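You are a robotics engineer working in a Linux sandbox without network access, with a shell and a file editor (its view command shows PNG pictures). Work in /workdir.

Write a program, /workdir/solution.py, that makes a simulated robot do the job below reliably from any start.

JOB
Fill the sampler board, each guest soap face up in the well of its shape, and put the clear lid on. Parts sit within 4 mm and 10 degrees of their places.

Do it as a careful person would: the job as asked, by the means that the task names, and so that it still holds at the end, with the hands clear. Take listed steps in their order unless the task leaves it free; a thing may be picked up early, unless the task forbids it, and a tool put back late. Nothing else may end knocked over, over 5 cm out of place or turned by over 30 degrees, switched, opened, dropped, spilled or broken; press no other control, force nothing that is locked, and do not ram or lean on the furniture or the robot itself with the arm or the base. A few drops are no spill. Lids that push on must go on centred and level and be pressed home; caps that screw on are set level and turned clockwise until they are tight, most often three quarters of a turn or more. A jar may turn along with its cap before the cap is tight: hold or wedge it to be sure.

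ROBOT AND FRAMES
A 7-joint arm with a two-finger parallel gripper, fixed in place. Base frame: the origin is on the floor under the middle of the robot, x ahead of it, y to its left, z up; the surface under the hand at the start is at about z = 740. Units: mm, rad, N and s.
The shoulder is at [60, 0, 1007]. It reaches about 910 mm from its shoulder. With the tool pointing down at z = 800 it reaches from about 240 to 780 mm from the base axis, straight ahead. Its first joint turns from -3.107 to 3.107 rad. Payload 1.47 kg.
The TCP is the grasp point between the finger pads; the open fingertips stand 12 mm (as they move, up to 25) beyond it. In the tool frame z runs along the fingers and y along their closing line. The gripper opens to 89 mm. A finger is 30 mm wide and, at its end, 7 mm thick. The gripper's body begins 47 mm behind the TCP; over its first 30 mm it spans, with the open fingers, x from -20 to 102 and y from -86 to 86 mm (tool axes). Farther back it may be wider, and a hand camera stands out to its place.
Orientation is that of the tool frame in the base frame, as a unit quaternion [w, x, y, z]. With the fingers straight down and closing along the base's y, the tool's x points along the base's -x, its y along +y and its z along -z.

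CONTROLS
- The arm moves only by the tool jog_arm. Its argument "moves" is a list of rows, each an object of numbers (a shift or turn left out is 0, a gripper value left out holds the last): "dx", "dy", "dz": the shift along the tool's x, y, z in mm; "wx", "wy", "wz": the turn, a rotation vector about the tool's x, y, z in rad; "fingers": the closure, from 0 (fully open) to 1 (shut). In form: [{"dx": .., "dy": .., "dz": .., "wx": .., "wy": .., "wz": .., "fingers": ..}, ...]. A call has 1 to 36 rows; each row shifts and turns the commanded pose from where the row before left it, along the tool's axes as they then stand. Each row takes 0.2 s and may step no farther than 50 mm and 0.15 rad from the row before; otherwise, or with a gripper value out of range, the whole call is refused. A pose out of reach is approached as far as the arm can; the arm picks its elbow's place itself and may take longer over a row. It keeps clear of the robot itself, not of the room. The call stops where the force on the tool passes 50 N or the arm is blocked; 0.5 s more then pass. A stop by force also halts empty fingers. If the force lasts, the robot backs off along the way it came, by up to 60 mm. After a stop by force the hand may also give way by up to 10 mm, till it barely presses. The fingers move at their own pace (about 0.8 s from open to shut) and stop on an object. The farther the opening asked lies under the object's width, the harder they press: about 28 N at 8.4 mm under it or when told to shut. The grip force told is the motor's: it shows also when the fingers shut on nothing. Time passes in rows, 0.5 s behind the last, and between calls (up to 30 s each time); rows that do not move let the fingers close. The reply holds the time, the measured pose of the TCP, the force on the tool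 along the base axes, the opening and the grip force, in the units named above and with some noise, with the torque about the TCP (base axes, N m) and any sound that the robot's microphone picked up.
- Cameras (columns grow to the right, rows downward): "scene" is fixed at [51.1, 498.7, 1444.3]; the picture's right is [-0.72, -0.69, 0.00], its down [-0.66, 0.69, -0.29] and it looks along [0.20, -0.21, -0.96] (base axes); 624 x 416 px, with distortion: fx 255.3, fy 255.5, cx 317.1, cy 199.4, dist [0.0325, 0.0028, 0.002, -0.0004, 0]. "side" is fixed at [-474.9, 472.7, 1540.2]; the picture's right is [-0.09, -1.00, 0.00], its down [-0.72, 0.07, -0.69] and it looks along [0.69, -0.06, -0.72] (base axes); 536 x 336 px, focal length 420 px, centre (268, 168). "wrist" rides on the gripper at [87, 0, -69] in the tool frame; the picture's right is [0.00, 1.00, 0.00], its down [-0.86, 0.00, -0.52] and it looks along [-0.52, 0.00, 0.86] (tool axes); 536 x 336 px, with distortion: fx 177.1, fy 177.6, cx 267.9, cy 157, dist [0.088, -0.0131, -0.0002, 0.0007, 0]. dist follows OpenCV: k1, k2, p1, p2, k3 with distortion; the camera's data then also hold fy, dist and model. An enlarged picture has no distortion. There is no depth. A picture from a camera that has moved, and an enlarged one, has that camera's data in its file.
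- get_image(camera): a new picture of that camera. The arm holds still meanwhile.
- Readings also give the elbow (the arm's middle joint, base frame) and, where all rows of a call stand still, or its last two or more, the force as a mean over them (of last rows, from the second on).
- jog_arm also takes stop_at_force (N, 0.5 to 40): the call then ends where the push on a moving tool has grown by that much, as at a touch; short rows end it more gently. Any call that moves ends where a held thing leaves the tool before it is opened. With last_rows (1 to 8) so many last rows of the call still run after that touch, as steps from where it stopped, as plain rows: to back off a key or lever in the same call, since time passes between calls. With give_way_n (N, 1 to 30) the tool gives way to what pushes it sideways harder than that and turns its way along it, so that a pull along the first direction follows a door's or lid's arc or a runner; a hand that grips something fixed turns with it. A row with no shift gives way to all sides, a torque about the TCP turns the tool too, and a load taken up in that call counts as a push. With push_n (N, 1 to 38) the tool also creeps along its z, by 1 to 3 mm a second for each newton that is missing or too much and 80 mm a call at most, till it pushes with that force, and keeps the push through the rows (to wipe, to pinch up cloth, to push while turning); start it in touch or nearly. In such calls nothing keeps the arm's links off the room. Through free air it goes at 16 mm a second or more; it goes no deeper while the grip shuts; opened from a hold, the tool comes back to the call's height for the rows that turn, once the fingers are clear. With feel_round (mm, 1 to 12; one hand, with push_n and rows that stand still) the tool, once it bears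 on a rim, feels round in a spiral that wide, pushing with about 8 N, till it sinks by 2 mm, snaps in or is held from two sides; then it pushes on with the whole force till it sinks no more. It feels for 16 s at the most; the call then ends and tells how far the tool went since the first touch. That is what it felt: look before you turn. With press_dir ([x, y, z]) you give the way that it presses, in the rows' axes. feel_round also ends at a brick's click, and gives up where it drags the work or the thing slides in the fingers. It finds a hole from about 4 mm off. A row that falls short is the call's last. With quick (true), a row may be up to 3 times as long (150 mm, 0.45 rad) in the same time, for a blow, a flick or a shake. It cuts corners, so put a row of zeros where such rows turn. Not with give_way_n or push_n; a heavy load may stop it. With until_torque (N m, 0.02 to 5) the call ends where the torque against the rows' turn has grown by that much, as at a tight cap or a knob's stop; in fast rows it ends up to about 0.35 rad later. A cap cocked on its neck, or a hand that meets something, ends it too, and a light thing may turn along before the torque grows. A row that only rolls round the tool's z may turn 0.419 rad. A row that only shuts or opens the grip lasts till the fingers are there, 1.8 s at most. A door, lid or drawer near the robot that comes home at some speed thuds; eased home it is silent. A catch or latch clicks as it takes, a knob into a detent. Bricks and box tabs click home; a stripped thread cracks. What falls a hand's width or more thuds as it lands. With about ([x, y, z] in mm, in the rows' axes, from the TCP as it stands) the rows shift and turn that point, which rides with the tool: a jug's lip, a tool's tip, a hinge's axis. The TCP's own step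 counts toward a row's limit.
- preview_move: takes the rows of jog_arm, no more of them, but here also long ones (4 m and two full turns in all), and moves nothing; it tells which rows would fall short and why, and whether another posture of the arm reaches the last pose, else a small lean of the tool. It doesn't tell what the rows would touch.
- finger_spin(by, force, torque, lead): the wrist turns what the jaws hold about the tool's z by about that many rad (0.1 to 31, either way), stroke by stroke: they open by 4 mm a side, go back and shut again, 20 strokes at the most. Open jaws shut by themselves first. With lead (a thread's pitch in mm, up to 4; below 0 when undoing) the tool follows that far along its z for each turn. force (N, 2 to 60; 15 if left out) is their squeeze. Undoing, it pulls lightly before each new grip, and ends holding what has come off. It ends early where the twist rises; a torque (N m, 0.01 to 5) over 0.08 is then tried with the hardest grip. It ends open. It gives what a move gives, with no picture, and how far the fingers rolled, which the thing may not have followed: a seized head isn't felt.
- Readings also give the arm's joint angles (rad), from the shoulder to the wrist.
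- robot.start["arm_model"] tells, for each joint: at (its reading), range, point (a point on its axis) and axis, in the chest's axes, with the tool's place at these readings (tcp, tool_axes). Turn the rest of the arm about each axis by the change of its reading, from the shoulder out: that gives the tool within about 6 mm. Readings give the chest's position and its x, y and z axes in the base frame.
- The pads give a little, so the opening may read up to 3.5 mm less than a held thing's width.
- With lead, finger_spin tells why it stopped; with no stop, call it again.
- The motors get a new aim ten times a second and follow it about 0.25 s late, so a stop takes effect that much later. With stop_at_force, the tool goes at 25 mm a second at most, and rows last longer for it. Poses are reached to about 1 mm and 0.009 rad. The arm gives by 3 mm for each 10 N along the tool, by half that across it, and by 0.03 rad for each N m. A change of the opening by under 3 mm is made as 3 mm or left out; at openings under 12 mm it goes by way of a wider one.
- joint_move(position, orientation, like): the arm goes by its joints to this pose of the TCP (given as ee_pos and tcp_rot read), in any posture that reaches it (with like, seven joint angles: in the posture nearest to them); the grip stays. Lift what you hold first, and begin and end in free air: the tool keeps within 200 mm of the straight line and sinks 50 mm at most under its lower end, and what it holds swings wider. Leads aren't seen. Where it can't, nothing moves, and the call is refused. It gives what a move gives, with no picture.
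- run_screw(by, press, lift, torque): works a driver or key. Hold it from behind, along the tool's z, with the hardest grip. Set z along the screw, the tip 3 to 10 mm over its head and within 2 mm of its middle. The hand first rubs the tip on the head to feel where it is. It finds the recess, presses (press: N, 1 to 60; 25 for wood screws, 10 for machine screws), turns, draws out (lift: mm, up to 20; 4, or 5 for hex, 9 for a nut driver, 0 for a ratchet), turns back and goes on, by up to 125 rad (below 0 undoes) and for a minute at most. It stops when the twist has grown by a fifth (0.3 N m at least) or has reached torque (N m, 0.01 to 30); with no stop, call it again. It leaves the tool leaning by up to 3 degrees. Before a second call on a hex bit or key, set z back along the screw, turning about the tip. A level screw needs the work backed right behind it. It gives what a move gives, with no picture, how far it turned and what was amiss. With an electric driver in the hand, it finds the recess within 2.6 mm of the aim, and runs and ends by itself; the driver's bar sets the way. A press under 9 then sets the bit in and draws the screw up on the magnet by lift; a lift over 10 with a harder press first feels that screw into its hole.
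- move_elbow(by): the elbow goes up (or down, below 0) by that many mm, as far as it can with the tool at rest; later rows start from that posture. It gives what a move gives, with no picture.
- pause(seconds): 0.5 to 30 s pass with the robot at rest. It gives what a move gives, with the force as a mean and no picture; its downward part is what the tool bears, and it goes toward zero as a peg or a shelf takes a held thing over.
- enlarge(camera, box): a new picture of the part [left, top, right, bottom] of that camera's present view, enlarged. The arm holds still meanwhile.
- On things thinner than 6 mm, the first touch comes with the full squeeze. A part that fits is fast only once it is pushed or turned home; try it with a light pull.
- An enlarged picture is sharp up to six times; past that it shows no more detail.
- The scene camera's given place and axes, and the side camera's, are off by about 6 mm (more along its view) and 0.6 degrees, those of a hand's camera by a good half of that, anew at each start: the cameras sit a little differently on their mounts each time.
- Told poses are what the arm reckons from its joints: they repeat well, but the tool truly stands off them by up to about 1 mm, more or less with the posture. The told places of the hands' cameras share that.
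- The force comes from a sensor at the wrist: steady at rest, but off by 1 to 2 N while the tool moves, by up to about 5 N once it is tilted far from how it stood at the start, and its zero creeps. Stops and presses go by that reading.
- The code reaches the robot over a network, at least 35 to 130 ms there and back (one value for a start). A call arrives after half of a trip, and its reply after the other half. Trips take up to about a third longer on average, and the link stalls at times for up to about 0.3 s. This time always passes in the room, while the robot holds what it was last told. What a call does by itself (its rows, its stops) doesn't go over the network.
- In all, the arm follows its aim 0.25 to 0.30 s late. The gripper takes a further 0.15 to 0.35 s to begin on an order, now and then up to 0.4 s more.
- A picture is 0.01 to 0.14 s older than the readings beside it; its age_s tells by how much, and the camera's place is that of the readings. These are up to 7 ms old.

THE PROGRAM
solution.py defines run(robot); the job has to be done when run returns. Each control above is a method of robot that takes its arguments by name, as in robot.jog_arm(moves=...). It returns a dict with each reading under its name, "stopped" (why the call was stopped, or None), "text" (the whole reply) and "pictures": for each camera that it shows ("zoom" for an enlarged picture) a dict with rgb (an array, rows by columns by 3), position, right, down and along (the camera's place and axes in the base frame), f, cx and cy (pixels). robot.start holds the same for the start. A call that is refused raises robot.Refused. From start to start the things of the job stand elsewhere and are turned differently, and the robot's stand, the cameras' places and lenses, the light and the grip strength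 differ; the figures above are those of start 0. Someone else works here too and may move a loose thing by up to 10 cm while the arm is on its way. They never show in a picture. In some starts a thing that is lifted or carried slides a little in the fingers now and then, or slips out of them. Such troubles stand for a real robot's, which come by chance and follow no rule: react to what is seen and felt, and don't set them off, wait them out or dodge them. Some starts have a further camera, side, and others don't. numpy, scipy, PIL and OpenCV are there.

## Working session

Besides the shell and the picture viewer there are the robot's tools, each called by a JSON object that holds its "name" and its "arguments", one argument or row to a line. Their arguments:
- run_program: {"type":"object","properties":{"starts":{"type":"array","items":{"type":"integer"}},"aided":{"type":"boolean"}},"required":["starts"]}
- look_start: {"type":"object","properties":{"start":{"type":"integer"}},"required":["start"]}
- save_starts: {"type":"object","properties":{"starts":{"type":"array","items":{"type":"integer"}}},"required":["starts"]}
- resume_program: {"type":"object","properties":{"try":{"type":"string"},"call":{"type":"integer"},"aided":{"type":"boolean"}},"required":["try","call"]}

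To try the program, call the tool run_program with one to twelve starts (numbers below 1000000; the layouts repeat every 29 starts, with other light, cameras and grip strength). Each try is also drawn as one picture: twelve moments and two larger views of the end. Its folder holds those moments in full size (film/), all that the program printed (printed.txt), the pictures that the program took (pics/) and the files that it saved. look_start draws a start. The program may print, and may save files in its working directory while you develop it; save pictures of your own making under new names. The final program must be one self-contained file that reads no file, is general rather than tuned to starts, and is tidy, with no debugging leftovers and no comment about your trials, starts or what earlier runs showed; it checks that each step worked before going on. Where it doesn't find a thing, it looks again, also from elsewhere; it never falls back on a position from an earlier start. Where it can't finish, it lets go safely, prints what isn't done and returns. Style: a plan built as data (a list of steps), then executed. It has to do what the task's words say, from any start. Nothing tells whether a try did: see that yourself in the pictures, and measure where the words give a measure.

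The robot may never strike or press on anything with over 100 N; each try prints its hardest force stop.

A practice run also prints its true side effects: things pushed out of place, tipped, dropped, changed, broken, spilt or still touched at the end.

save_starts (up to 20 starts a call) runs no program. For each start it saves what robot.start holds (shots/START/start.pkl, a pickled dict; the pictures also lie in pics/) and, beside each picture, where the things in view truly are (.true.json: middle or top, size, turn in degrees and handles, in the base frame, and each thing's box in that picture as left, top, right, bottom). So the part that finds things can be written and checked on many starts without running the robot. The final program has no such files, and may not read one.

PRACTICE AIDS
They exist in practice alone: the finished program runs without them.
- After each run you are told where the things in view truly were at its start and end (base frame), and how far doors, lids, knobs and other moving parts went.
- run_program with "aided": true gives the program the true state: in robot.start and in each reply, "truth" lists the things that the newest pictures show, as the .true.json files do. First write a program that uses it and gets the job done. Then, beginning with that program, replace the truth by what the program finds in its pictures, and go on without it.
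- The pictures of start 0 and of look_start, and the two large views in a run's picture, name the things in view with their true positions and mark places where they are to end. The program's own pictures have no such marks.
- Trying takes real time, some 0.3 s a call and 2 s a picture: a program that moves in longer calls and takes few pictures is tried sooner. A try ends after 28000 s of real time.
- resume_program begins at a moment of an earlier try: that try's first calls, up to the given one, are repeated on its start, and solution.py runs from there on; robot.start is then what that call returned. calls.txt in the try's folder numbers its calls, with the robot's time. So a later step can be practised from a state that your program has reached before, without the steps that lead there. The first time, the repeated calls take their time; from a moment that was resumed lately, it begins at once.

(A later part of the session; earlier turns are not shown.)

```bash
cd /workdir && ls -la . src dev && cat src/1_parts.py
```

```text
.:
total 44
drwxr-xr-x  9 agent agent 4096 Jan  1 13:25 .
drwxr-xr-x 22 root  root  4096 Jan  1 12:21 ..
drwxr-xr-x  2 agent agent 4096 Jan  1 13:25 dev
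drwxr-xr-x  2 agent agent 4096 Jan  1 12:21 pics
drwxr-xr-x  7 agent agent 4096 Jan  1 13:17 runs
drwxr-xr-x 31 agent agent 4096 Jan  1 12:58 shots
-rw-r--r--  1 agent agent 5242 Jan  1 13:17 solution.py
drwxr-xr-x  2 agent agent 4096 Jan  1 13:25 src
drwxr-xr-x  3 agent agent 4096 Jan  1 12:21 start0
drwxr-xr-x  2 agent agent 4096 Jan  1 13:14 v

dev:
total 392
drwxr-xr-x 2 agent agent   4096 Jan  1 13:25 .
drwxr-xr-x 9 agent agent   4096 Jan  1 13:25 ..
-rw-r--r-- 1 agent agent    268 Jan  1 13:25 S.py
-rw-r--r-- 1 agent agent  27023 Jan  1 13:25 _sol.py
-rw-r--r-- 1 agent agent    887 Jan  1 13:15 ba.pkl
-rw-r--r-- 1 agent agent   1906 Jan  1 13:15 ba.py
-rw-r--r-- 1 agent agent   4807 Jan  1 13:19 ba2.py
-rw-r--r-- 1 agent agent   3334 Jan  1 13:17 base.py
-rw-r--r-- 1 agent agent    395 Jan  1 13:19 cal14.pkl
-rw-r--r-- 1 agent agent   1874 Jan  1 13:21 col.py
-rw-r--r-- 1 agent agent   2646 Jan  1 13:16 ex.py
-rw-r--r-- 1 agent agent   1994 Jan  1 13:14 geo.py
-rw-r--r-- 1 agent agent    809 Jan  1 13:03 mont.py
-rw-r--r-- 1 agent agent 299076 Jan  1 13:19 outl.pkl
-rw-r--r-- 1 agent agent    835 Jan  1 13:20 t.py
-rw-r--r-- 1 agent agent   1138 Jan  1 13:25 t_coarse.py
-rw-r--r-- 1 agent agent   3719 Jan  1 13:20 tab.pkl
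-rw-r--r-- 1 agent agent   2730 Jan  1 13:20 tab.py

src:
total 40
drwxr-xr-x 2 agent agent  4096 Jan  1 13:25 .
drwxr-xr-x 9 agent agent  4096 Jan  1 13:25 ..
-rw-r--r-- 1 agent agent  8098 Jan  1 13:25 1_parts.py
-rw-r--r-- 1 agent agent 18833 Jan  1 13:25 2_vision.py
-rw-r--r-- 1 agent agent    92 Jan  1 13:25 3_arm.py
"""Fill the sampler board with its ten guest soaps and put the clear lid on.

Things are found by their tint and then measured by fitting their drawings to the edges in the
hand camera's pictures. Poses are 4 x 4 matrices in the base frame; units are mm, rad and N.
"""
from collections import namedtuple

import cv2
import numpy as np
from scipy import ndimage, optimize
from scipy.spatial.transform import Rotation


# ---------------------------------------------------------------- poses and polygons

def pose(position=(0, 0, 0), turn=(0, 0, 0)):
    """The pose at a position, turned by a rotation vector."""
    matrix = np.eye(4)
    matrix[:3, :3] = Rotation.from_rotvec(turn).as_matrix()
    matrix[:3, 3] = position
    return matrix


def level(position, yaw):
    return pose(position, (0, 0, yaw))


def raised(frame, by):
    return pose((0, 0, by)) @ frame


def inverse(frame):
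    return np.linalg.inv(frame)


def apply(frame, points):
    return np.asarray(points) @ frame[:3, :3].T + frame[:3, 3]


def yaw_of(frame):
    return np.arctan2(frame[1, 0] - frame[0, 1], frame[0, 0] + frame[1, 1])


def tilt_of(frame):
    return np.arccos(np.clip(frame[2, 2], -1, 1))


def difference(frame, other):
    """Shift and rotation vector, in base axes, that lead from other to frame."""
    turn = Rotation.from_matrix(frame[:3, :3] @ other[:3, :3].T).as_rotvec()
    return np.r_[frame[:3, 3] - other[:3, 3], turn]


def nudged(frame, by):
    """The frame shifted and turned about its own origin, in base axes."""
    result = pose(frame[:3, 3] + by[:3], by[3:])
    result[:3, :3] = result[:3, :3] @ frame[:3, :3]
    return result


def wrap(angle):
    return (angle + np.pi) % (2 * np.pi) - np.pi


def norm(vectors):
    return np.linalg.norm(vectors, axis=-1)


def unit(vectors):
    return vectors / np.maximum(norm(vectors), 1e-9)[..., None]


def turned(points, angle):
    c, s = np.cos(angle), np.sin(angle)
    return np.asarray(points) @ np.array([[c, s], [-s, c]])


def at_height(points, z):
    return np.column_stack([points, np.broadcast_to(z, len(points))])


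def rectangle(length, width):
    return np.array([[1, -1], [1, 1], [-1, 1], [-1, -1]]) * [length / 2, width / 2]


def symmetric(half, order):
    """The counter-clockwise polygon of which half a sector is given, clockwise from +y."""
    half = np.array(half, float).reshape(-1, 2)
    sector = np.vstack([half[::-1], half * [-1, 1]])
    points = np.vstack([turned(sector, 2 * np.pi * k / order) for k in range(order)])
    return points[norm(points - np.roll(points, 1, 0)) > 0.2]


def along_edges(polygon, spacing):
    """Evenly spaced points on a counter-clockwise polygon, and its outward normals there."""
    sides = np.roll(polygon, -1, 0) - polygon
    ends = np.cumsum(norm(sides))
    stations = np.arange(spacing / 2, ends[-1], spacing)
    side = np.searchsorted(ends, stations)
    ways = unit(sides)[side]
    points = polygon[side] + sides[side] - ways * (ends[side] - stations)[:, None]
    return points, ways[:, ::-1] * [1, -1]


def hull(points):
    return cv2.convexHull(np.float32(points))[:, 0].astype(float)


def outside(polygon, points):
    """How far points lie outside a convex counter-clockwise polygon (below 0 inside)."""
    normals = unit(np.roll(polygon, -1, 0) - polygon)[:, ::-1] * [1, -1]
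    return (np.asarray(points) @ normals.T - (normals * polygon).sum(1)).max(-1)


# ---------------------------------------------------------------- drawings of the things

TABLE_Z = 740.0
SOAP_HEIGHT, SOAP_SHOULDER = 24.0, 23.3    # the embossed face, and the body around it
SOAP_BEVELS = (0.5, 1.5)                   # radii of the lower and upper edge
WELL_FLOOR, BOARD_TOP = 11.0, 21.0
SLAB = rectangle(298, 128)                 # the light plate with the wells
CASE = rectangle(306, 136)                 # the board's dark base, and the lid
LID_WINDOW = rectangle(296, 126)           # the inside of the lid's gold frame
LID_FRAME = (28.0, 31.0)                   # lower and upper height of that frame
KNOB_WIDTH, KNOB_TOP = 28.0, 61.0
WOOD_TINT = (0.32, -0.24)


class Soap:
    """One soap and its well. The tint is log(R/G), log(B/G), less the same of the table."""

    def __init__(self, name, order, well, tint, outline, well_outline, shade=0):
        self.name, self.order, self.tint = name, order, np.array(tint)
        self.shade = shade                 # -1 for the black soap, 1 for the white one
        self.outline = symmetric(outline, order)
        self.hull = hull(self.outline)
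        self.seat = level((well[0], well[1], WELL_FLOOR), np.radians(well[2]))
        self.rim = turned(symmetric(well_outline, order), np.radians(well[2])) + well[:2]

    def corners(self, frame, low=0.0):
        return apply(frame, np.vstack([at_height(self.hull, z) for z in (low, SOAP_HEIGHT)]))


SOAPS = {soap.name: soap for soap in [
    Soap("heart", 1, (-114, 30, 0), (1.02, 0.24),
         [0, 13.1, 1.8, 15.4, 5.2, 17.6, 9.3, 18.4, 13.4, 17.6, 16.9, 15.2, 19.2, 11.7,
          20.0, 7.6, 19.3, 3.4, 16.9, -0.1, 1.7, -18.1, 0, -18.9],
         [0, 14.9, 1.3, 16.4, 4.9, 18.8, 9.4, 19.5, 13.6, 18.7, 17.7, 16.0, 20.3, 12.1,
          21.2, 7.6, 20.4, 3.1, 18.0, -0.5, 2.3, -19.1, 0, -20.2]),
    Soap("star", 5, (-57, 30, 0), (0.26, -0.72),
         [0, 21.1, 1.4, 20.8, 2.2, 20.1, 6.9, 10.8, 7.4, 10.2], [2.5, 22.2, 8.1, 11.2]),
    Soap("hexagon", 6, (0, 30, 0), (0.54, -0.55), [1.1, 20.4], [1.3, 21.6]),
    Soap("oval", 2, (57, 30, 0), (0.46, 0.22),
         [2.3, 22.5, 6.4, 20.4, 10.0, 16.2, 12.6, 10.4, 14.0, 3.8],
         [2.5, 23.7, 7.1, 21.2, 11.0, 16.8, 13.7, 10.7, 15.1, 3.8]),
    Soap("moon", 1, (114, 30, -90), (-0.20, 0.40),
         [0, 4.9, 5.7, 5.8, 10.4, 8.2, 15.8, 13.3, 17.3, 14.3, 18.8, 14.4, 20.0, 13.5,
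          21.1, 11.1, 22.0, 4.8, 21.4, -0.7, 19.2, -5.9, 15.7, -10.4, 10.7, -14.3,
          5.4, -16.4, 0, -17.1],
         [0, 6.1, 5.6, 7.0, 10.3, 9.3, 16.5, 15.7, 19.3, 15.6, 21.1, 13.9, 22.4, 10.5,
          23.1, 5.3, 22.3, -1.2, 20.0, -6.7, 16.3, -11.4, 11.3, -15.3, 5.9, -17.4, 0, -18.2]),
    Soap("clover", 4, (-114, -30, 0), (-0.16, -0.50),
         [0, 20.6, 5.0, 19.3, 8.7, 15.6, 10.1, 11.1], [0, 21.8, 5.7, 20.3, 9.7, 16.3, 11.2, 11.2]),
    Soap("drop", 1, (-57, -30, 0), (-0.55, 0.08),
         [0, 22.6, 1.2, 22.2, 2.2, 20.9, 13.4, -1.5, 14.5, -7.1, 13.4, -12.6, 10.2, -17.3,
          5.5, -20.4, 0, -21.4],
         [0, 24.3, 2.1, 23.4, 14.5, -1.1, 15.7, -7.0, 14.5, -13.0, 11.1, -18.0, 6.0, -21.4,
          0, -22.6]),
    Soap("square", 4, (0, -30, 0), (0.10, 0.13),
         [14.0, 17.0, 16.1, 16.1], [14.2, 18.2, 17.0, 17.0], shade=-1),
    Soap("triangle", 3, (57, -30, 0), (0.30, 0.54),
         [1.3, 23.2, 2.5, 22.4, 3.2, 21.5], [1.6, 24.5, 3.9, 22.5]),
    Soap("diamond", 2, (114, -30, 0), (0.12, 0.04),
         [0, 24.8, 1.4, 24.5, 2.3, 23.6, 16.3, 1.1], [2.4, 25.9, 17.5, 1.4], shade=1),
]}


# ---------------------------------------------------------------- drawing of the robot

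SHOULDER = np.array([60.0, 0.0, 1007.0])
ARM_LENGTH, WRIST_OFFSET, HAND_LENGTH = 648.9, 76.0, 246.7
MAX_OPENING = 89.0
FINGER_HALF_WIDTH = 15.0
CAMERA_MOUNT = np.array([[0, -0.85594, -0.51707, 86.8], [1, 0, 0, 0],
                         [0, -0.51707, 0.85594, -69.7], [0, 0, 0, 1]])


def fingertip(opening):
    """How far the fingertips stand beyond the TCP."""
    return np.interp(opening, [0, 18, 36, 53, 71, 89], [24.5, 25.4, 24.7, 22.6, 18.5, 12.3])


def hand_boxes(opening):
    """Boxes (lower and upper corner, tool frame) that enclose the fingers and the body."""
    y, z, x = opening / 2, fingertip(opening), FINGER_HALF_WIDTH
    finger = np.array([[(-x, y, z - 50), (x, y + 7, z)],
                       [(-x + 2, y, z - 50), (x - 2, y + 12, z - 15)],
                       [(-x - 2, y + 2, -47), (x + 2, y + 22, z - 38)],
                       [(-x - 2, y + 2, -47), (x + 2, 70, z - 50)]])
    other = finger * [1, -1, 1]
    other[:, :, 1] = other[:, ::-1, 1]
    body = [[(-20, -86, -77), (36, 86, -47)], [(-70, -60, -170), (36, 60, -77)]]
    return np.vstack([finger, other, body])
```

```bash
cd /workdir && cat src/2_vision.py src/3_arm.py dev/S.py dev/geo.py dev/mont.py dev/base.py dev/t_coarse.py
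```

```text
# ---------------------------------------------------------------- pictures

class View:
    """A picture with its camera. A view from the hand also knows where the fingers are."""

    def __init__(self, picture, table_tint=None, correction=np.eye(4), opening=None):
        self.rgb = np.float32(picture["rgb"])
        self.size = np.array(self.rgb.shape[1::-1])
        axes = np.column_stack([picture["right"], picture["down"], picture["along"]])
        self.told = pose(picture["position"], Rotation.from_matrix(axes).as_rotvec())
        self.frame = self.told @ correction
        self.eye = self.frame[:3, 3]
        self.focal = np.array([picture["f"], picture.get("fy", picture["f"])])
        self.centre = np.array([picture["cx"], picture["cy"]]) - 0.5
        self.dist = np.array(picture.get("dist", np.zeros(5)), float)
        self.opening = opening
        self.tool = self.told @ inverse(CAMERA_MOUNT)
        logs = np.log(cv2.GaussianBlur(self.rgb, (0, 0), 0.8) + 6)
        tint = logs[..., [0, 2]] - logs[..., [1]]
        self.light = logs.mean(2)
        self.table_tint = greenest_tint(tint) if table_tint is None else table_tint
        self.tint = tint - np.float32(self.table_tint)
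        self.table = norm(self.tint) < 0.05
        ground = self.table | (norm(self.tint - WOOD_TINT) < 0.08)
        self.light -= np.median(self.light[ground] if ground.any() else self.light)

    def project(self, points):
        """Pixels of points; those behind the camera land far outside the picture."""
        local = (np.asarray(points) - self.eye) @ self.frame[:3, :3]
        x, y = np.moveaxis(local[..., :2] / np.maximum(local[..., 2:], 1.0), -1, 0)
        k1, k2, p1, p2, k3 = self.dist
        r2 = np.minimum(x * x + y * y, 4.0)
        gain = 1 + r2 * (k1 + r2 * (k2 + r2 * k3))
        x, y, xn, yn = x * gain, y * gain, np.clip(x, -2, 2), np.clip(y, -2, 2)
        x = x + 2 * p1 * xn * yn + p2 * (r2 + 2 * xn * xn)
        y = y + 2 * p2 * xn * yn + p1 * (r2 + 2 * yn * yn)
        return np.clip(np.stack([x, y], -1) * self.focal + self.centre, -9000, 9000)

    def on_plane(self, pixels, z):
        """Where the rays of pixels meet a level plane; those that miss it land far away."""
        flat = (np.asarray(pixels, float).reshape(-1, 1, 2) - self.centre) / self.focal
        flat = cv2.undistortPoints(flat, np.eye(3), self.dist)[:, 0]
        rays = at_height(flat, 1.0) @ self.frame[:3, :3].T
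        return self.eye + rays * ((z - self.eye[2]) / np.minimum(rays[:, 2], -0.05))[:, None]

    def scale(self, point):
        """Pixels to the millimetre at a point."""
        return self.focal[0] / max((point - self.eye) @ self.frame[:3, 2], 20.0)

    def sample(self, image, pixels, border=cv2.BORDER_REPLICATE):
        return cv2.remap(image, np.float32(pixels), None, cv2.INTER_LINEAR, borderMode=border)

    def mask(self, polygons):
        image = np.zeros(self.light.shape, np.uint8)
        for polygon in polygons:
            cv2.fillPoly(image, [np.int32(np.round(polygon * 8))], 1, shift=3)
        return image

    def shows(self, points, also_behind=False):
        """Which points are in the picture and not hidden by (or seen against) the hand."""
        pixels = self.project(points)
        shown = ((pixels > 3) & (pixels < self.size - 4)).all(-1)
        if self.opening is None:
            return shown
        to_tool = inverse(self.tool)
        eye = apply(to_tool, self.eye)
        rays = apply(to_tool, points) - eye + 1e-9
        for low, high in hand_boxes(self.opening):
            first, second = (low - [2, 0, 2] - eye) / rays, (high + [2, 0, 2] - eye) / rays
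            enter, leave = np.minimum(first, second).max(-1), np.maximum(first, second).min(-1)
            shown &= ~((enter < leave) & (enter > 0) & (also_behind | (enter < 1)))
        return shown

    def likeness(self, tint, shade=0):
        """For each pixel, from 0 to 1, how well it matches a tint (and a shade)."""
        tint = np.asarray(tint)
        strength, way = norm(tint), unit(tint)
        along = self.tint @ way / strength
        across = self.tint @ [-way[1], way[0]] / (0.05 + 0.1 * strength)
        match = np.clip((along - 0.3) / 0.4, 0, 1) * np.exp(-(across / 1.3) ** 4)
        match *= np.clip((1.45 + 0.06 / strength - along) / 0.3, 0, 1)
        if shade:
            match *= np.clip(0.5 + shade * (self.light + 0.42 + 0.2 * shade) / 0.2, 0, 1)
        return np.float32(match)

    def table_outline(self):
        """The convex outline, in pixels, of the larger patches of table."""
        clean = cv2.morphologyEx(np.uint8(self.table), cv2.MORPH_OPEN, np.ones((5, 5)))
        _, labels, stats, _ = cv2.connectedComponentsWithStats(clean)
        areas = np.r_[0, stats[1:, cv2.CC_STAT_AREA]]
        rows, columns = np.nonzero(areas[labels] > 0.1 * areas.max())
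        return hull(np.column_stack([columns, rows])) if len(rows) else None


def greenest_tint(tint):
    """The table's tint: the greenest of those that cover much of a wide picture."""
    edges = np.linspace(-0.6, 0.6, 121)
    counts = np.histogram2d(*tint.reshape(-1, 2).T, bins=(edges, edges))[0]
    share = ndimage.gaussian_filter(counts, 1.2)
    peaks = np.argwhere((share == ndimage.maximum_filter(share, 7)) & (share > 0.04 * share.max()))
    peak = edges[min(peaks, key=max)] + 0.005
    return np.median(tint[norm(tint - peak) < 0.04], axis=0)


# ---------------------------------------------------------------- finding things roughly

def soap_sightings(view, soap):
    """Patches that may be this soap, best first, as (score, middle in the base frame)."""
    table = view.table_outline()
    if table is None:
        return []
    patches = np.uint8(view.likeness(soap.tint, soap.shade) > 0.5)
    patches = cv2.morphologyEx(patches, cv2.MORPH_OPEN, np.ones((3, 3)))
    count, labels, stats, middles = cv2.connectedComponentsWithStats(patches)
    ground = view.table | (view.likeness(WOOD_TINT) > 0.5)
    sightings = []
    for label in range(1, count):
        middle = view.on_plane(middles[label], TABLE_Z + SOAP_HEIGHT / 2)[0]
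        if outside(table, middles[label]) > 2 or radius_of(middle) > 950:
            continue
        expected = np.mean([
            cv2.contourArea(np.float32(hull(view.project(soap.corners(
                level((*middle[:2], TABLE_Z), yaw)))))) for yaw in (0, 1, 2)])
        size = stats[label, cv2.CC_STAT_AREA] / max(expected, 1.0)
        span = max(stats[label, 2:4]) / np.sqrt(max(expected, 1.0))
        if not 0.2 < size < 1.7 or span > 2.2 or not view.shows(middle, also_behind=True):
            continue
        distance = ndimage.distance_transform_edt(labels != label)
        free = ground[(distance > 2) & (distance < 3 + 0.25 * np.sqrt(expected))].mean()
        score = min(size / 0.7, 1.0, 1.2 / size) * (free if soap.shade else 0.6 + 0.4 * free)
        if score > 0.3:
            sightings.append((score, middle))
    return sorted(sightings, key=lambda sighting: -sighting[0])


def match_from_above(view, evidence, z, pattern, near, within):
    """The level pose at which a pattern fits the evidence best, seen from above, and its score.

    pattern(points) weighs points of the thing's own plane; a score of 1 is a perfect match.
    """
    cell = 4.0
    table = view.table_outline()
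    if table is None:
        return None, 0.0
    steps = np.arange(-within - 180, within + 181, cell)
    grid = np.stack(np.meshgrid(steps, steps), -1).reshape(-1, 2)
    points = at_height(grid + near[:2], z)
    pixels = view.project(points)
    usable = view.shows(points, also_behind=True) & (outside(table, pixels) < 40)
    blurred = cv2.GaussianBlur(evidence, (0, 0), max(0.4 * cell * view.scale(near), 0.3))
    above = view.sample(blurred, pixels.reshape(len(steps), -1, 2))
    above *= usable.reshape(above.shape)
    own = np.arange(-180, 181, cell)
    own = np.stack(np.meshgrid(own, own), -1)
    weights = np.float32(pattern(own.reshape(-1, 2)).reshape(own.shape[:2]))
    weights = np.where(weights > 0, weights / weights[weights > 0].sum(),
                       weights / -weights[weights < 0].sum())
    best = (0.0, None)
    for degrees in np.arange(0, 180, 2.0):
        spin = cv2.getRotationMatrix2D(((len(own) - 1) / 2,) * 2, -degrees, 1)
        scores = cv2.matchTemplate(above, cv2.warpAffine(weights, spin, weights.shape), cv2.TM_CCORR)
        _, score, _, corner = cv2.minMaxLoc(scores)
        if score > best[0]:
            middle = near[:2] - within + np.array(corner) * cell
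            best = (score, level((*middle, TABLE_Z), np.radians(degrees)))
    return best[::-1]


def find_board(view, near, within):
    """The board's rough pose, but for half a turn, or None."""
    def pattern(points):
        edge = outside(SLAB, points)
        to_well = np.min([norm(points - soap.seat[:2, 3]) for soap in SOAPS.values()], axis=0)
        return 1.0 * ((edge < 0) & (to_well > 22)) - ((edge > 0) & (edge < 20) | (to_well < 12))

    found, score = match_from_above(
        view, view.likeness(WOOD_TINT), TABLE_Z + BOARD_TOP, pattern, near, within)
    return found if score > 0.25 else None


def find_lid(view, near, within):
    """The lid's rough pose, or None."""
    def pattern(points):
        off_frame = np.abs(outside(CASE, points) + 2.5)
        return 1.0 * (off_frame < 5) - ((off_frame > 9) & (off_frame < 19))

    gold = np.clip((view.tint[..., 0] - view.tint[..., 1] - 0.08) / 0.3, 0, 1)
    found, score = match_from_above(view, gold, TABLE_Z + LID_FRAME[1], pattern, near, within)
    return found if score > 0.12 else None


# ---------------------------------------------------------------- measuring things by their edges

Fit = namedtuple("Fit", "frame quality count")
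Target = namedtuple("Target", "view inside contour")


def prism_edges(polygon, spacing, eye, heights, bevels=(0.0, 0.0)):
    """Where a prism's sides border its outline, seen from eye (all in the prism's frame).

    Gives the points, the outward normals of their planes of sight, and which are upper edges.
    """
    points, normals = along_edges(polygon, spacing)
    ways = at_height(normals[:, ::-1] * [-1, 1], 0.0)

    def sight_normals(edge):
        across = unit(np.cross(ways, edge - eye))
        return across * np.sign((across[:, :2] * normals).sum(1))[:, None]

    upper = sight_normals(at_height(points, np.mean(heights)))[:, 2] > 0
    bevel = np.where(upper, bevels[1], bevels[0])
    core = at_height(points - normals * bevel[:, None],
                     np.where(upper, heights[1] - bevel, heights[0] + bevel))
    across = sight_normals(core)
    return core + across * bevel[:, None], across, upper


def upright_edges(polygon, spacing, eye, heights):
    """The points and normals on those upright corners of a prism that border its outline."""
    after = unit(np.roll(polygon, -1, 0) - polygon)[:, ::-1] * [1, -1]
    before = np.roll(after, 1, 0)
    sight = polygon - eye[:2]
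    convex = before[:, 0] * after[:, 1] > before[:, 1] * after[:, 0]
    grazed = convex & ((sight * after).sum(1) * (sight * before).sum(1) < 0)
    across = unit(sight[grazed, ::-1] * [1, -1])
    across *= np.sign((across * (after + before)[grazed]).sum(1))[:, None]
    zs = np.arange(heights[0] + 2, heights[1] - 2, spacing)
    points = at_height(np.repeat(polygon[grazed], len(zs), 0), np.tile(zs, grazed.sum()))
    return points, at_height(np.repeat(across, len(zs), 0), 0.0)


def soap_mask(view, soap, frame):
    """The pixels that a soap covers."""
    low, high = (view.project(apply(frame, at_height(soap.outline, z)))
                 for z in (0.3, SOAP_SHOULDER - 0.6))
    sides = np.stack([low, np.roll(low, 1, 0), np.roll(high, 1, 0), high], 1)
    return view.mask([low, high, *sides])


def covered(view, mask, points):
    return view.sample(mask, view.project(points)[None])[0] > 0


def soap_target(view, soap, upper_only=False):
    """A soap's outline in a view; of a seated soap only the upper edge counts."""
    def contour(frame):
        eye = apply(inverse(frame), view.eye)
        heights = (0.0, SOAP_SHOULDER)
        points, across, upper = prism_edges(soap.outline, 1.0, eye, heights, SOAP_BEVELS)
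        if upper_only:
            points, across = points[upper], across[upper]
        else:
            more = upright_edges(soap.outline, 1.5, eye, heights)
            points, across = np.vstack([points, more[0]]), np.vstack([across, more[1]])
        beside = apply(frame, points + across * (0.6 + 1.5 / view.scale(frame[:3, 3])))
        keep = view.shows(apply(frame, points), also_behind=soap.shade < 0)
        keep &= ~covered(view, soap_mask(view, soap, frame), beside)
        return points[keep], across[keep]

    return Target(view, view.likeness(soap.tint, soap.shade), contour)


def board_target(view, filled=(), in_front=()):
    """The slab's edges and the rims of the empty wells; in_front: points of things in the way."""
    def contour(frame):
        eye = apply(inverse(frame), view.eye)
        points, across, upper = prism_edges(SLAB, 3.0, eye, (BOARD_TOP, BOARD_TOP))
        parts = [(points[upper], across[upper])]
        hidden = list(in_front)
        for soap in SOAPS.values():
            if soap.name in filled:
                hidden.append(soap.corners(frame @ soap.seat, BOARD_TOP - WELL_FLOOR))
            else:
                points, across, _ = prism_edges(soap.rim, 2.0, eye, (BOARD_TOP, BOARD_TOP))
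                sunk = along_edges(soap.rim, 2.0)[1]
                toward = np.sign(((points - eye)[:, :2] * sunk).sum(1) * across[:, 2] + 1e-9)
                parts.append((points, -across * np.abs(toward)[:, None]))
        points, across = (np.vstack(part) for part in zip(*parts))
        mask = view.mask([hull(view.project(corners)) for corners in hidden])
        placed = apply(frame, points)
        keep = view.shows(placed) & ~covered(view, cv2.dilate(mask, np.ones((9, 9))), placed)
        return points[keep], across[keep]

    wood = view.likeness(WOOD_TINT)
    usual = np.percentile(view.light[wood > 0.5], 60) if (wood > 0.5).any() else 0.0
    return Target(view, np.float32(wood * np.clip((view.light - usual + 0.9) / 0.6, 0, 1)), contour)


def lid_target(view):
    """Both edges of the lid's gold frame."""
    def contour(frame):
        eye = apply(inverse(frame), view.eye)
        outer, outward, _ = prism_edges(CASE, 3.0, eye, LID_FRAME)
        inner, across, _ = prism_edges(LID_WINDOW, 3.0, eye, LID_FRAME[::-1])
        points, across = np.vstack([outer, inner]), np.vstack([outward, -across])
        keep = view.shows(apply(frame, points))
        return points[keep], across[keep]

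    gold = np.clip((-view.tint[..., 1] - 0.28) / 0.2, 0, 1) * (view.tint[..., 0] > 0)
    return Target(view, np.float32(gold), contour)


def edge_offsets(target, pixels, normals, reach):
    """How far outward of each pixel the thing's edge lies, and how clear it is (0 to 1)."""
    view, step = target.view, 0.5
    offsets = np.arange(-reach - 4, reach + 4.1, step)
    lines = pixels[:, None] + normals[:, None] * offsets[:, None]
    width = max(1.2, reach / 8) / step
    inside = view.sample(target.inside, lines)
    fall = -ndimage.gaussian_filter1d(inside, width, order=1, mode="nearest") * width * 2.9
    best = (fall * np.exp(-(offsets / (1.5 * reach)) ** 2)).argmax(1)
    colours = ndimage.gaussian_filter1d(view.sample(view.rgb, lines), 1.2, axis=1, order=1)
    change = norm(colours) * np.exp(-((offsets - offsets[best, None]) / 2.5) ** 4)
    change = np.maximum(change - 0.5 * change.max(1, keepdims=True), 0) + 1e-9
    return change @ offsets / change.sum(1), np.clip(fall[np.arange(len(best)), best], 0, 1)


def fit(targets, guess, spread, reach, prior=None):
    """Fit a thing's pose to its edges, which are at first looked for up to reach mm away.

    spread says how far the pose may stray from prior (the guess, if left out): three shifts and
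    three turns in base axes. The quality is the share of the contour that has an edge on it.
    """
    frame, prior = guess, guess if prior is None else prior
    stiffness = np.diag(1 / np.square(spread))
    quality = count = 0
    for share in (1, 1, 0.7, 0.5, 0.35, 0.2, 0.1, 0, 0):
        matrix, vector = stiffness.copy(), stiffness @ difference(prior, frame)
        hits = count = 0
        for target in targets:
            view = target.view
            points, across = target.contour(frame)
            if len(points) < 8:
                continue
            points = apply(frame, points)
            normals = unit((across @ frame[:3, :3].T @ view.frame[:3, :3])[:, :2])
            scale = view.scale(points.mean(0))
            pixels, search = view.project(points), max(share * reach * scale, 3.0)
            offsets, clear = edge_offsets(target, pixels, normals, search)
            moves = np.stack([((view.project(points + shift) - pixels) * normals).sum(1) / 0.1
                              for shift in np.eye(3) * 0.1], 1)
            rows = np.hstack([moves, np.cross(points - frame[:3, 3], moves)])
            weights = np.clip((clear - 0.15) / 0.35, 0, 1) / (1 + (offsets / (0.3 * search)) ** 2)
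            matrix += rows.T @ (rows * weights[:, None]) / 4
            vector += rows.T @ (offsets * weights) / 4
            hits += ((clear > 0.25) & (np.abs(offsets) < max(1.2, 0.4 * scale))).sum()
            count += len(points)
        frame = nudged(frame, np.linalg.solve(matrix, vector))
        quality = hits / max(count, 40)
    return Fit(frame, quality, count)


ON_TABLE = (20, 20, 0.3, 0.001, 0.001, 0.5)
FREE = (20, 20, 20, 0.1, 0.1, 0.5)


def fit_standing_soap(view, soap, middle, table_z):
    """The pose of a soap that stands on the table with its middle about there."""
    target = soap_target(view, soap)
    around = view.mask([hull(view.project(middle + 32 * np.array(
        [(x, y, z) for x in (-1, 1) for y in (-1, 1) for z in (-0.5, 0.5)])))])
    patch = np.uint8(target.inside > 0.5) * around
    if not patch.any():
        return Fit(level((*middle[:2], table_z), 0), 0.0, 0)

    def middle_of(mask):
        return view.on_plane(ndimage.center_of_mass(mask)[::-1], table_z + SOAP_HEIGHT / 2)[0]

    guesses, seen = [], middle_of(patch)
    for yaw in np.arange(0, 2 * np.pi / soap.order, np.pi / 18):
        frame = level((*seen[:2], table_z), yaw)
        drawn = soap_mask(view, soap, frame)
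        if drawn.any():
            frame[:3, 3] += seen - middle_of(drawn)
            drawn = soap_mask(view, soap, frame)
        guesses.append(((drawn & patch).sum() / (drawn | patch).sum(), frame))
    guesses.sort(key=lambda guess: -guess[0])
    return best_fit(fit([target], frame, ON_TABLE, 4) for _, frame in guesses[:4])


def best_fit(fits):
    return max(fits, key=lambda result: result.quality)


def radius_of(point):
    return np.hypot(point[0] - SHOULDER[0], point[1] - SHOULDER[1])
import glob,os,types,sys
_d=os.path.dirname(os.path.abspath(__file__))
_src=''.join(open(f).read() for f in sorted(glob.glob(_d+'/../src/[1-8]_*.py')))
open(_d+'/_sol.py','w').write(_src)
from _sol import *
np.set_printoptions(precision=3,suppress=True,linewidth=200)
import pickle,numpy as np,cv2
from scipy.spatial.transform import Rotation as Rot
from scipy.optimize import least_squares
from scipy import ndimage as ndi
np.set_printoptions(precision=3,suppress=True,linewidth=200)
def rot(q): return Rot.from_quat([q[1],q[2],q[3],q[0]]).as_matrix()
def rv(v): return Rot.from_rotvec(v).as_matrix()
def rz(a): return rv([0,0,a])
class Cam:
    def __init__(s,p,he=np.zeros(6),ex=np.zeros(6)):
        s.rgb=p['rgb']; s.f=p['f']; s.cx=p['cx']; s.cy=p['cy']
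        R=np.array([p['right'],p['down'],p['along']]).T; u,_,vt=np.linalg.svd(R); R=u@vt
        s.p=np.array(p['position'])+R@he[:3]+ex[:3]; s.R=rv(ex[3:6])@R@rv(he[3:6])
        if len(he)>6: s.f=s.f*(1+he[6])
    def proj(s,X):
        q=(X-s.p)@s.R; return q[...,:2]/q[...,2:]*s.f+[s.cx,s.cy]
    def plane(s,uv,z):
        d=np.c_[(uv-[s.cx,s.cy])/s.f,np.ones(len(uv))]@s.R.T
        return s.p+d*((z-s.p[2])/d[:,2])[:,None]
    def rect(s,c,R,half,res):
        gx=np.arange(-half[0],half[0]+1e-6,res); gy=np.arange(half[1],-half[1]-1e-6,-res)
        G=np.stack(np.meshgrid(gx,gy),-1); X=c+G@R[:,:2].T
        uv=s.proj(X).astype(np.float32)
        return cv2.remap(s.rgb,uv[...,0],uv[...,1],cv2.INTER_CUBIC)
def load(run):
    return [(n,list(r['pictures'].values())[0],rd) for n,r,rd in pickle.load(open(run+'/log.pkl','rb'))]
def cen(P):
    x,y=P[:,0],P[:,1]; x1,y1=np.roll(x,-1),np.roll(y,-1); c=x*y1-x1*y; A=c.sum()/2
    return np.array([((x+x1)*c).sum(),((y+y1)*c).sum()])/(6*A),abs(A)
def subpix(g,C,r=2.5):
    S=ndi.gaussian_filter1d(C.astype(float),1.5,axis=0,mode='wrap'); t=np.roll(S,-1,0)-np.roll(S,1,0); n=np.c_[t[:,1],-t[:,0]]; n/=np.linalg.norm(n,axis=1)[:,None]
    if ((S-S.mean(0))*n).sum()<0: n=-n
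    ts=np.arange(-r,r+.01,.25); Q=S[:,None]+n[:,None]*ts[None,:,None]
    v=ndi.map_coordinates(g,[Q[...,1],Q[...,0]],order=3)
    d=np.maximum(np.diff(v,axis=1),0); d=np.maximum(d-0.5*d.max(1,keepdims=True),0)+1e-9
    return S+n*((d*(ts[1:]-.125)).sum(1)/d.sum(1))[:,None]
import pickle,numpy as np,cv2,sys
def mont(ims,out,cols=3,size=(536,336)):
    o=[]
    for n,a in ims:
        im=np.zeros((size[1],size[0],3),np.uint8)
        if a.shape[1]>size[0] or a.shape[0]>size[1]:
            s=min(size[0]/a.shape[1],size[1]/a.shape[0]); a=cv2.resize(a,None,fx=s,fy=s,interpolation=cv2.INTER_AREA)
        a=a[:size[1],:size[0]]
        im[:a.shape[0],:a.shape[1]]=a[:,:,::-1]
        cv2.putText(im,str(n),(5,18),0,0.55,(0,0,255),2); o.append(im)
    while len(o)%cols: o.append(o[0]*0)
    cv2.imwrite(out,np.vstack([np.hstack(o[r:r+cols]) for r in range(0,len(o),cols)]))
if __name__=='__main__':
    L=pickle.load(open(sys.argv[1]+'/log.pkl','rb'))
    a,b=int(sys.argv[2]),int(sys.argv[3])
    mont([(l[0],list(l[1]['pictures'].values())[0]['rgb']) for l in L[a:b]],'v/a.png')
import numpy as np, pickle
from scipy.spatial.transform import Rotation as Rot
np.set_printoptions(precision=3,suppress=True,linewidth=200)
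SH=np.array([60.,0,1007]); FLIP=np.diag([1.,-1,-1])
def rot(q): return Rot.from_quat([q[1],q[2],q[3],q[0]]).as_matrix()
def rv(v): return Rot.from_rotvec(v).as_matrix()
def rz(a): return rv([0,0,a])
def wrap(a): return (a+np.pi)%(2*np.pi)-np.pi
def axes(h,lean=0): return rz(h)@FLIP@rv([0,lean,0])
def az(p): return np.arctan2(p[1],p[0]-60)
def tocyl(p,R):
    a=az(p); R=rz(-a)@R; z=R[:,2]; c=np.cross([0,0,-1],z); s=np.linalg.norm(c)
    t=c/max(s,1e-12)*np.arctan2(s,-z[2]); x=(rv(-t)@R)[:,0]
    return np.array([a,np.hypot(p[0]-60,p[1]),p[2],np.arctan2(x[1],x[0]),t[0],t[1]])
def fromcyl(c):
    return np.array([60+c[1]*np.cos(c[0]),c[1]*np.sin(c[0]),c[2]]), rz(c[0])@rv([c[4],c[5],0])@rz(c[3])@FLIP
def stretch(p,R):
    v=p-246.7*R[:,2]-SH; a=v@R[:,2]; return np.hypot(a,np.sqrt(v@v-a*a)-76)
CAMP=np.array([86.6,0,-69.7])
class Dev:
    def __init__(s,robot):
        s.robot=robot; s.r=robot.start; s.log=[]; s.sync()
        s.T={t['name'].split()[0]:t for t in robot.start.get('truth',[])}
    def sync(s): s.p=np.array(s.r['ee_pos']); s.R=rot(s.r['tcp_rot'])
    def go(s,p,R,f=None,step=40,still=0,**kw):
        p=np.array(p,float); a=tocyl(s.p,s.R); b=tocyl(p,R)
        a[3]=-s.r['joint angles'][6]+wrap(a[3]+s.r['joint angles'][6])
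        n=1
        while True:
            P=[fromcyl(a+(b-a)*i/n) for i in range(n+1)]
            D=[(u[1].T@(v[0]-u[0]),Rot.from_matrix(u[1].T@v[1]).as_rotvec()) for u,v in zip(P,P[1:])]
            if all(np.linalg.norm(d)<=step and np.linalg.norm(w)<=.145 for d,w in D): break
            n+=1
        rows=[dict(zip(('dx','dy','dz','wx','wy','wz'),map(float,np.r_[d,w]))) for d,w in D]+[{'dx':0.} for _ in range(still)]
        if f is not None: rows[0]['fingers']=float(f)
        for i in range(0,len(rows),36):
            s.r=s.robot.jog_arm(moves=rows[i:i+36],**kw)
            if s.r['stopped']: break
        s.p,s.R=p,R
        s.err=(np.array(s.r['ee_pos'])-p,Rot.from_matrix(rot(s.r['tcp_rot'])@R.T).as_rotvec())
        if s.r['stopped'] or np.linalg.norm(s.err[0])>3:
            print('SHORT',p,s.r['ee_pos'],s.r['stopped']); s.sync()
        return s.r
    def jog(s,rows,**kw):
        s.r=s.robot.jog_arm(moves=rows,**kw); return s.r
    def shot(s,name,box=None,cam='wrist'):
        r=s.robot.get_image(camera=cam) if box is None else s.robot.enlarge(camera=cam,box=box)
        s.log.append((name,r,s.r))
        if 'truth' in r:
            for t in r['truth']: s.T[t['name'].split()[0]]=t
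        return r
    def zoom(s,name,X,k):
        q=s.R.T@(np.array(X)-s.p)-CAMP
        x,y,z=q[1],q@[-.856,0,-.517],q@[-.517,0,.856]
        x,y=x/z,y/z; r2=x*x+y*y; g=1+.088*r2-.0131*r2*r2
        u,v=267.9+177.1*x*g,157+177.6*y*g; w,h=268/k,168/k
        u=np.clip(u,w,536-w); v=np.clip(v,h,336-h)
        return s.shot(name,[int(round(t)) for t in (u-w,v-h,u+w,v+h)])
    def look(s,X,dist,roll=0,off=0,lean=0):
        X=np.array(X,float); h=az(X)+roll; R=axes(h,lean)
        c=X+dist*np.array([np.sin(off)*np.cos(h),np.sin(off)*np.sin(h),np.cos(off)])
        p=c-R@CAMP
        tip=p+25*R[:,2]
        if tip[2]<795: print('LOW',tip)
        s.go(p,R,still=2)

    def save(s): pickle.dump(s.log,open('log.pkl','wb'))
from S import *
import pickle,json,time,sys
rng=range(29) if len(sys.argv)<2 else map(int,sys.argv[1:])
for i in rng:
    s=pickle.load(open(f'../shots/{i}/start.pkl','rb'))
    T={t['name'].split()[0]:t for t in json.load(open(f'../shots/{i}/pics/000_scene.true.json'))['things']}
    for cam in ('scene','side','wrist'):
        t0=time.time(); v=View(s['pictures'][cam],opening=89 if cam=='wrist' else None); o=[]
        for n,soap in SOAPS.items():
            S=soap_sightings(v,soap); tp=np.array(T[n]['centre'])
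            if not S:
                if v.shows(tp,True): o.append(n+':miss')
            else:
                e=norm(S[0][1][:2]-tp[:2])
                if e>35: o.append(f'{n}:{e:.0f}({S[0][0]:.2f})'+('+' if any(norm(x[1][:2]-tp[:2])<35 for x in S) else ''))
        t1=time.time()
        for nm,f in (('sampler',find_board),('clear',find_lid)):
            r=f(v,np.array([400,0,760.]),700)
            o.append(nm+(':none' if r is None else ':%.0f/%.0f'%(norm(r[:2,3]-T[nm]['centre'][:2]),(np.degrees(yaw_of(r))-T[nm]['yaw']+90)%180-90)))
        print(i,cam,v.table_tint,*o,'%.1f %.1f'%(t1-t0,time.time()-t1))
```

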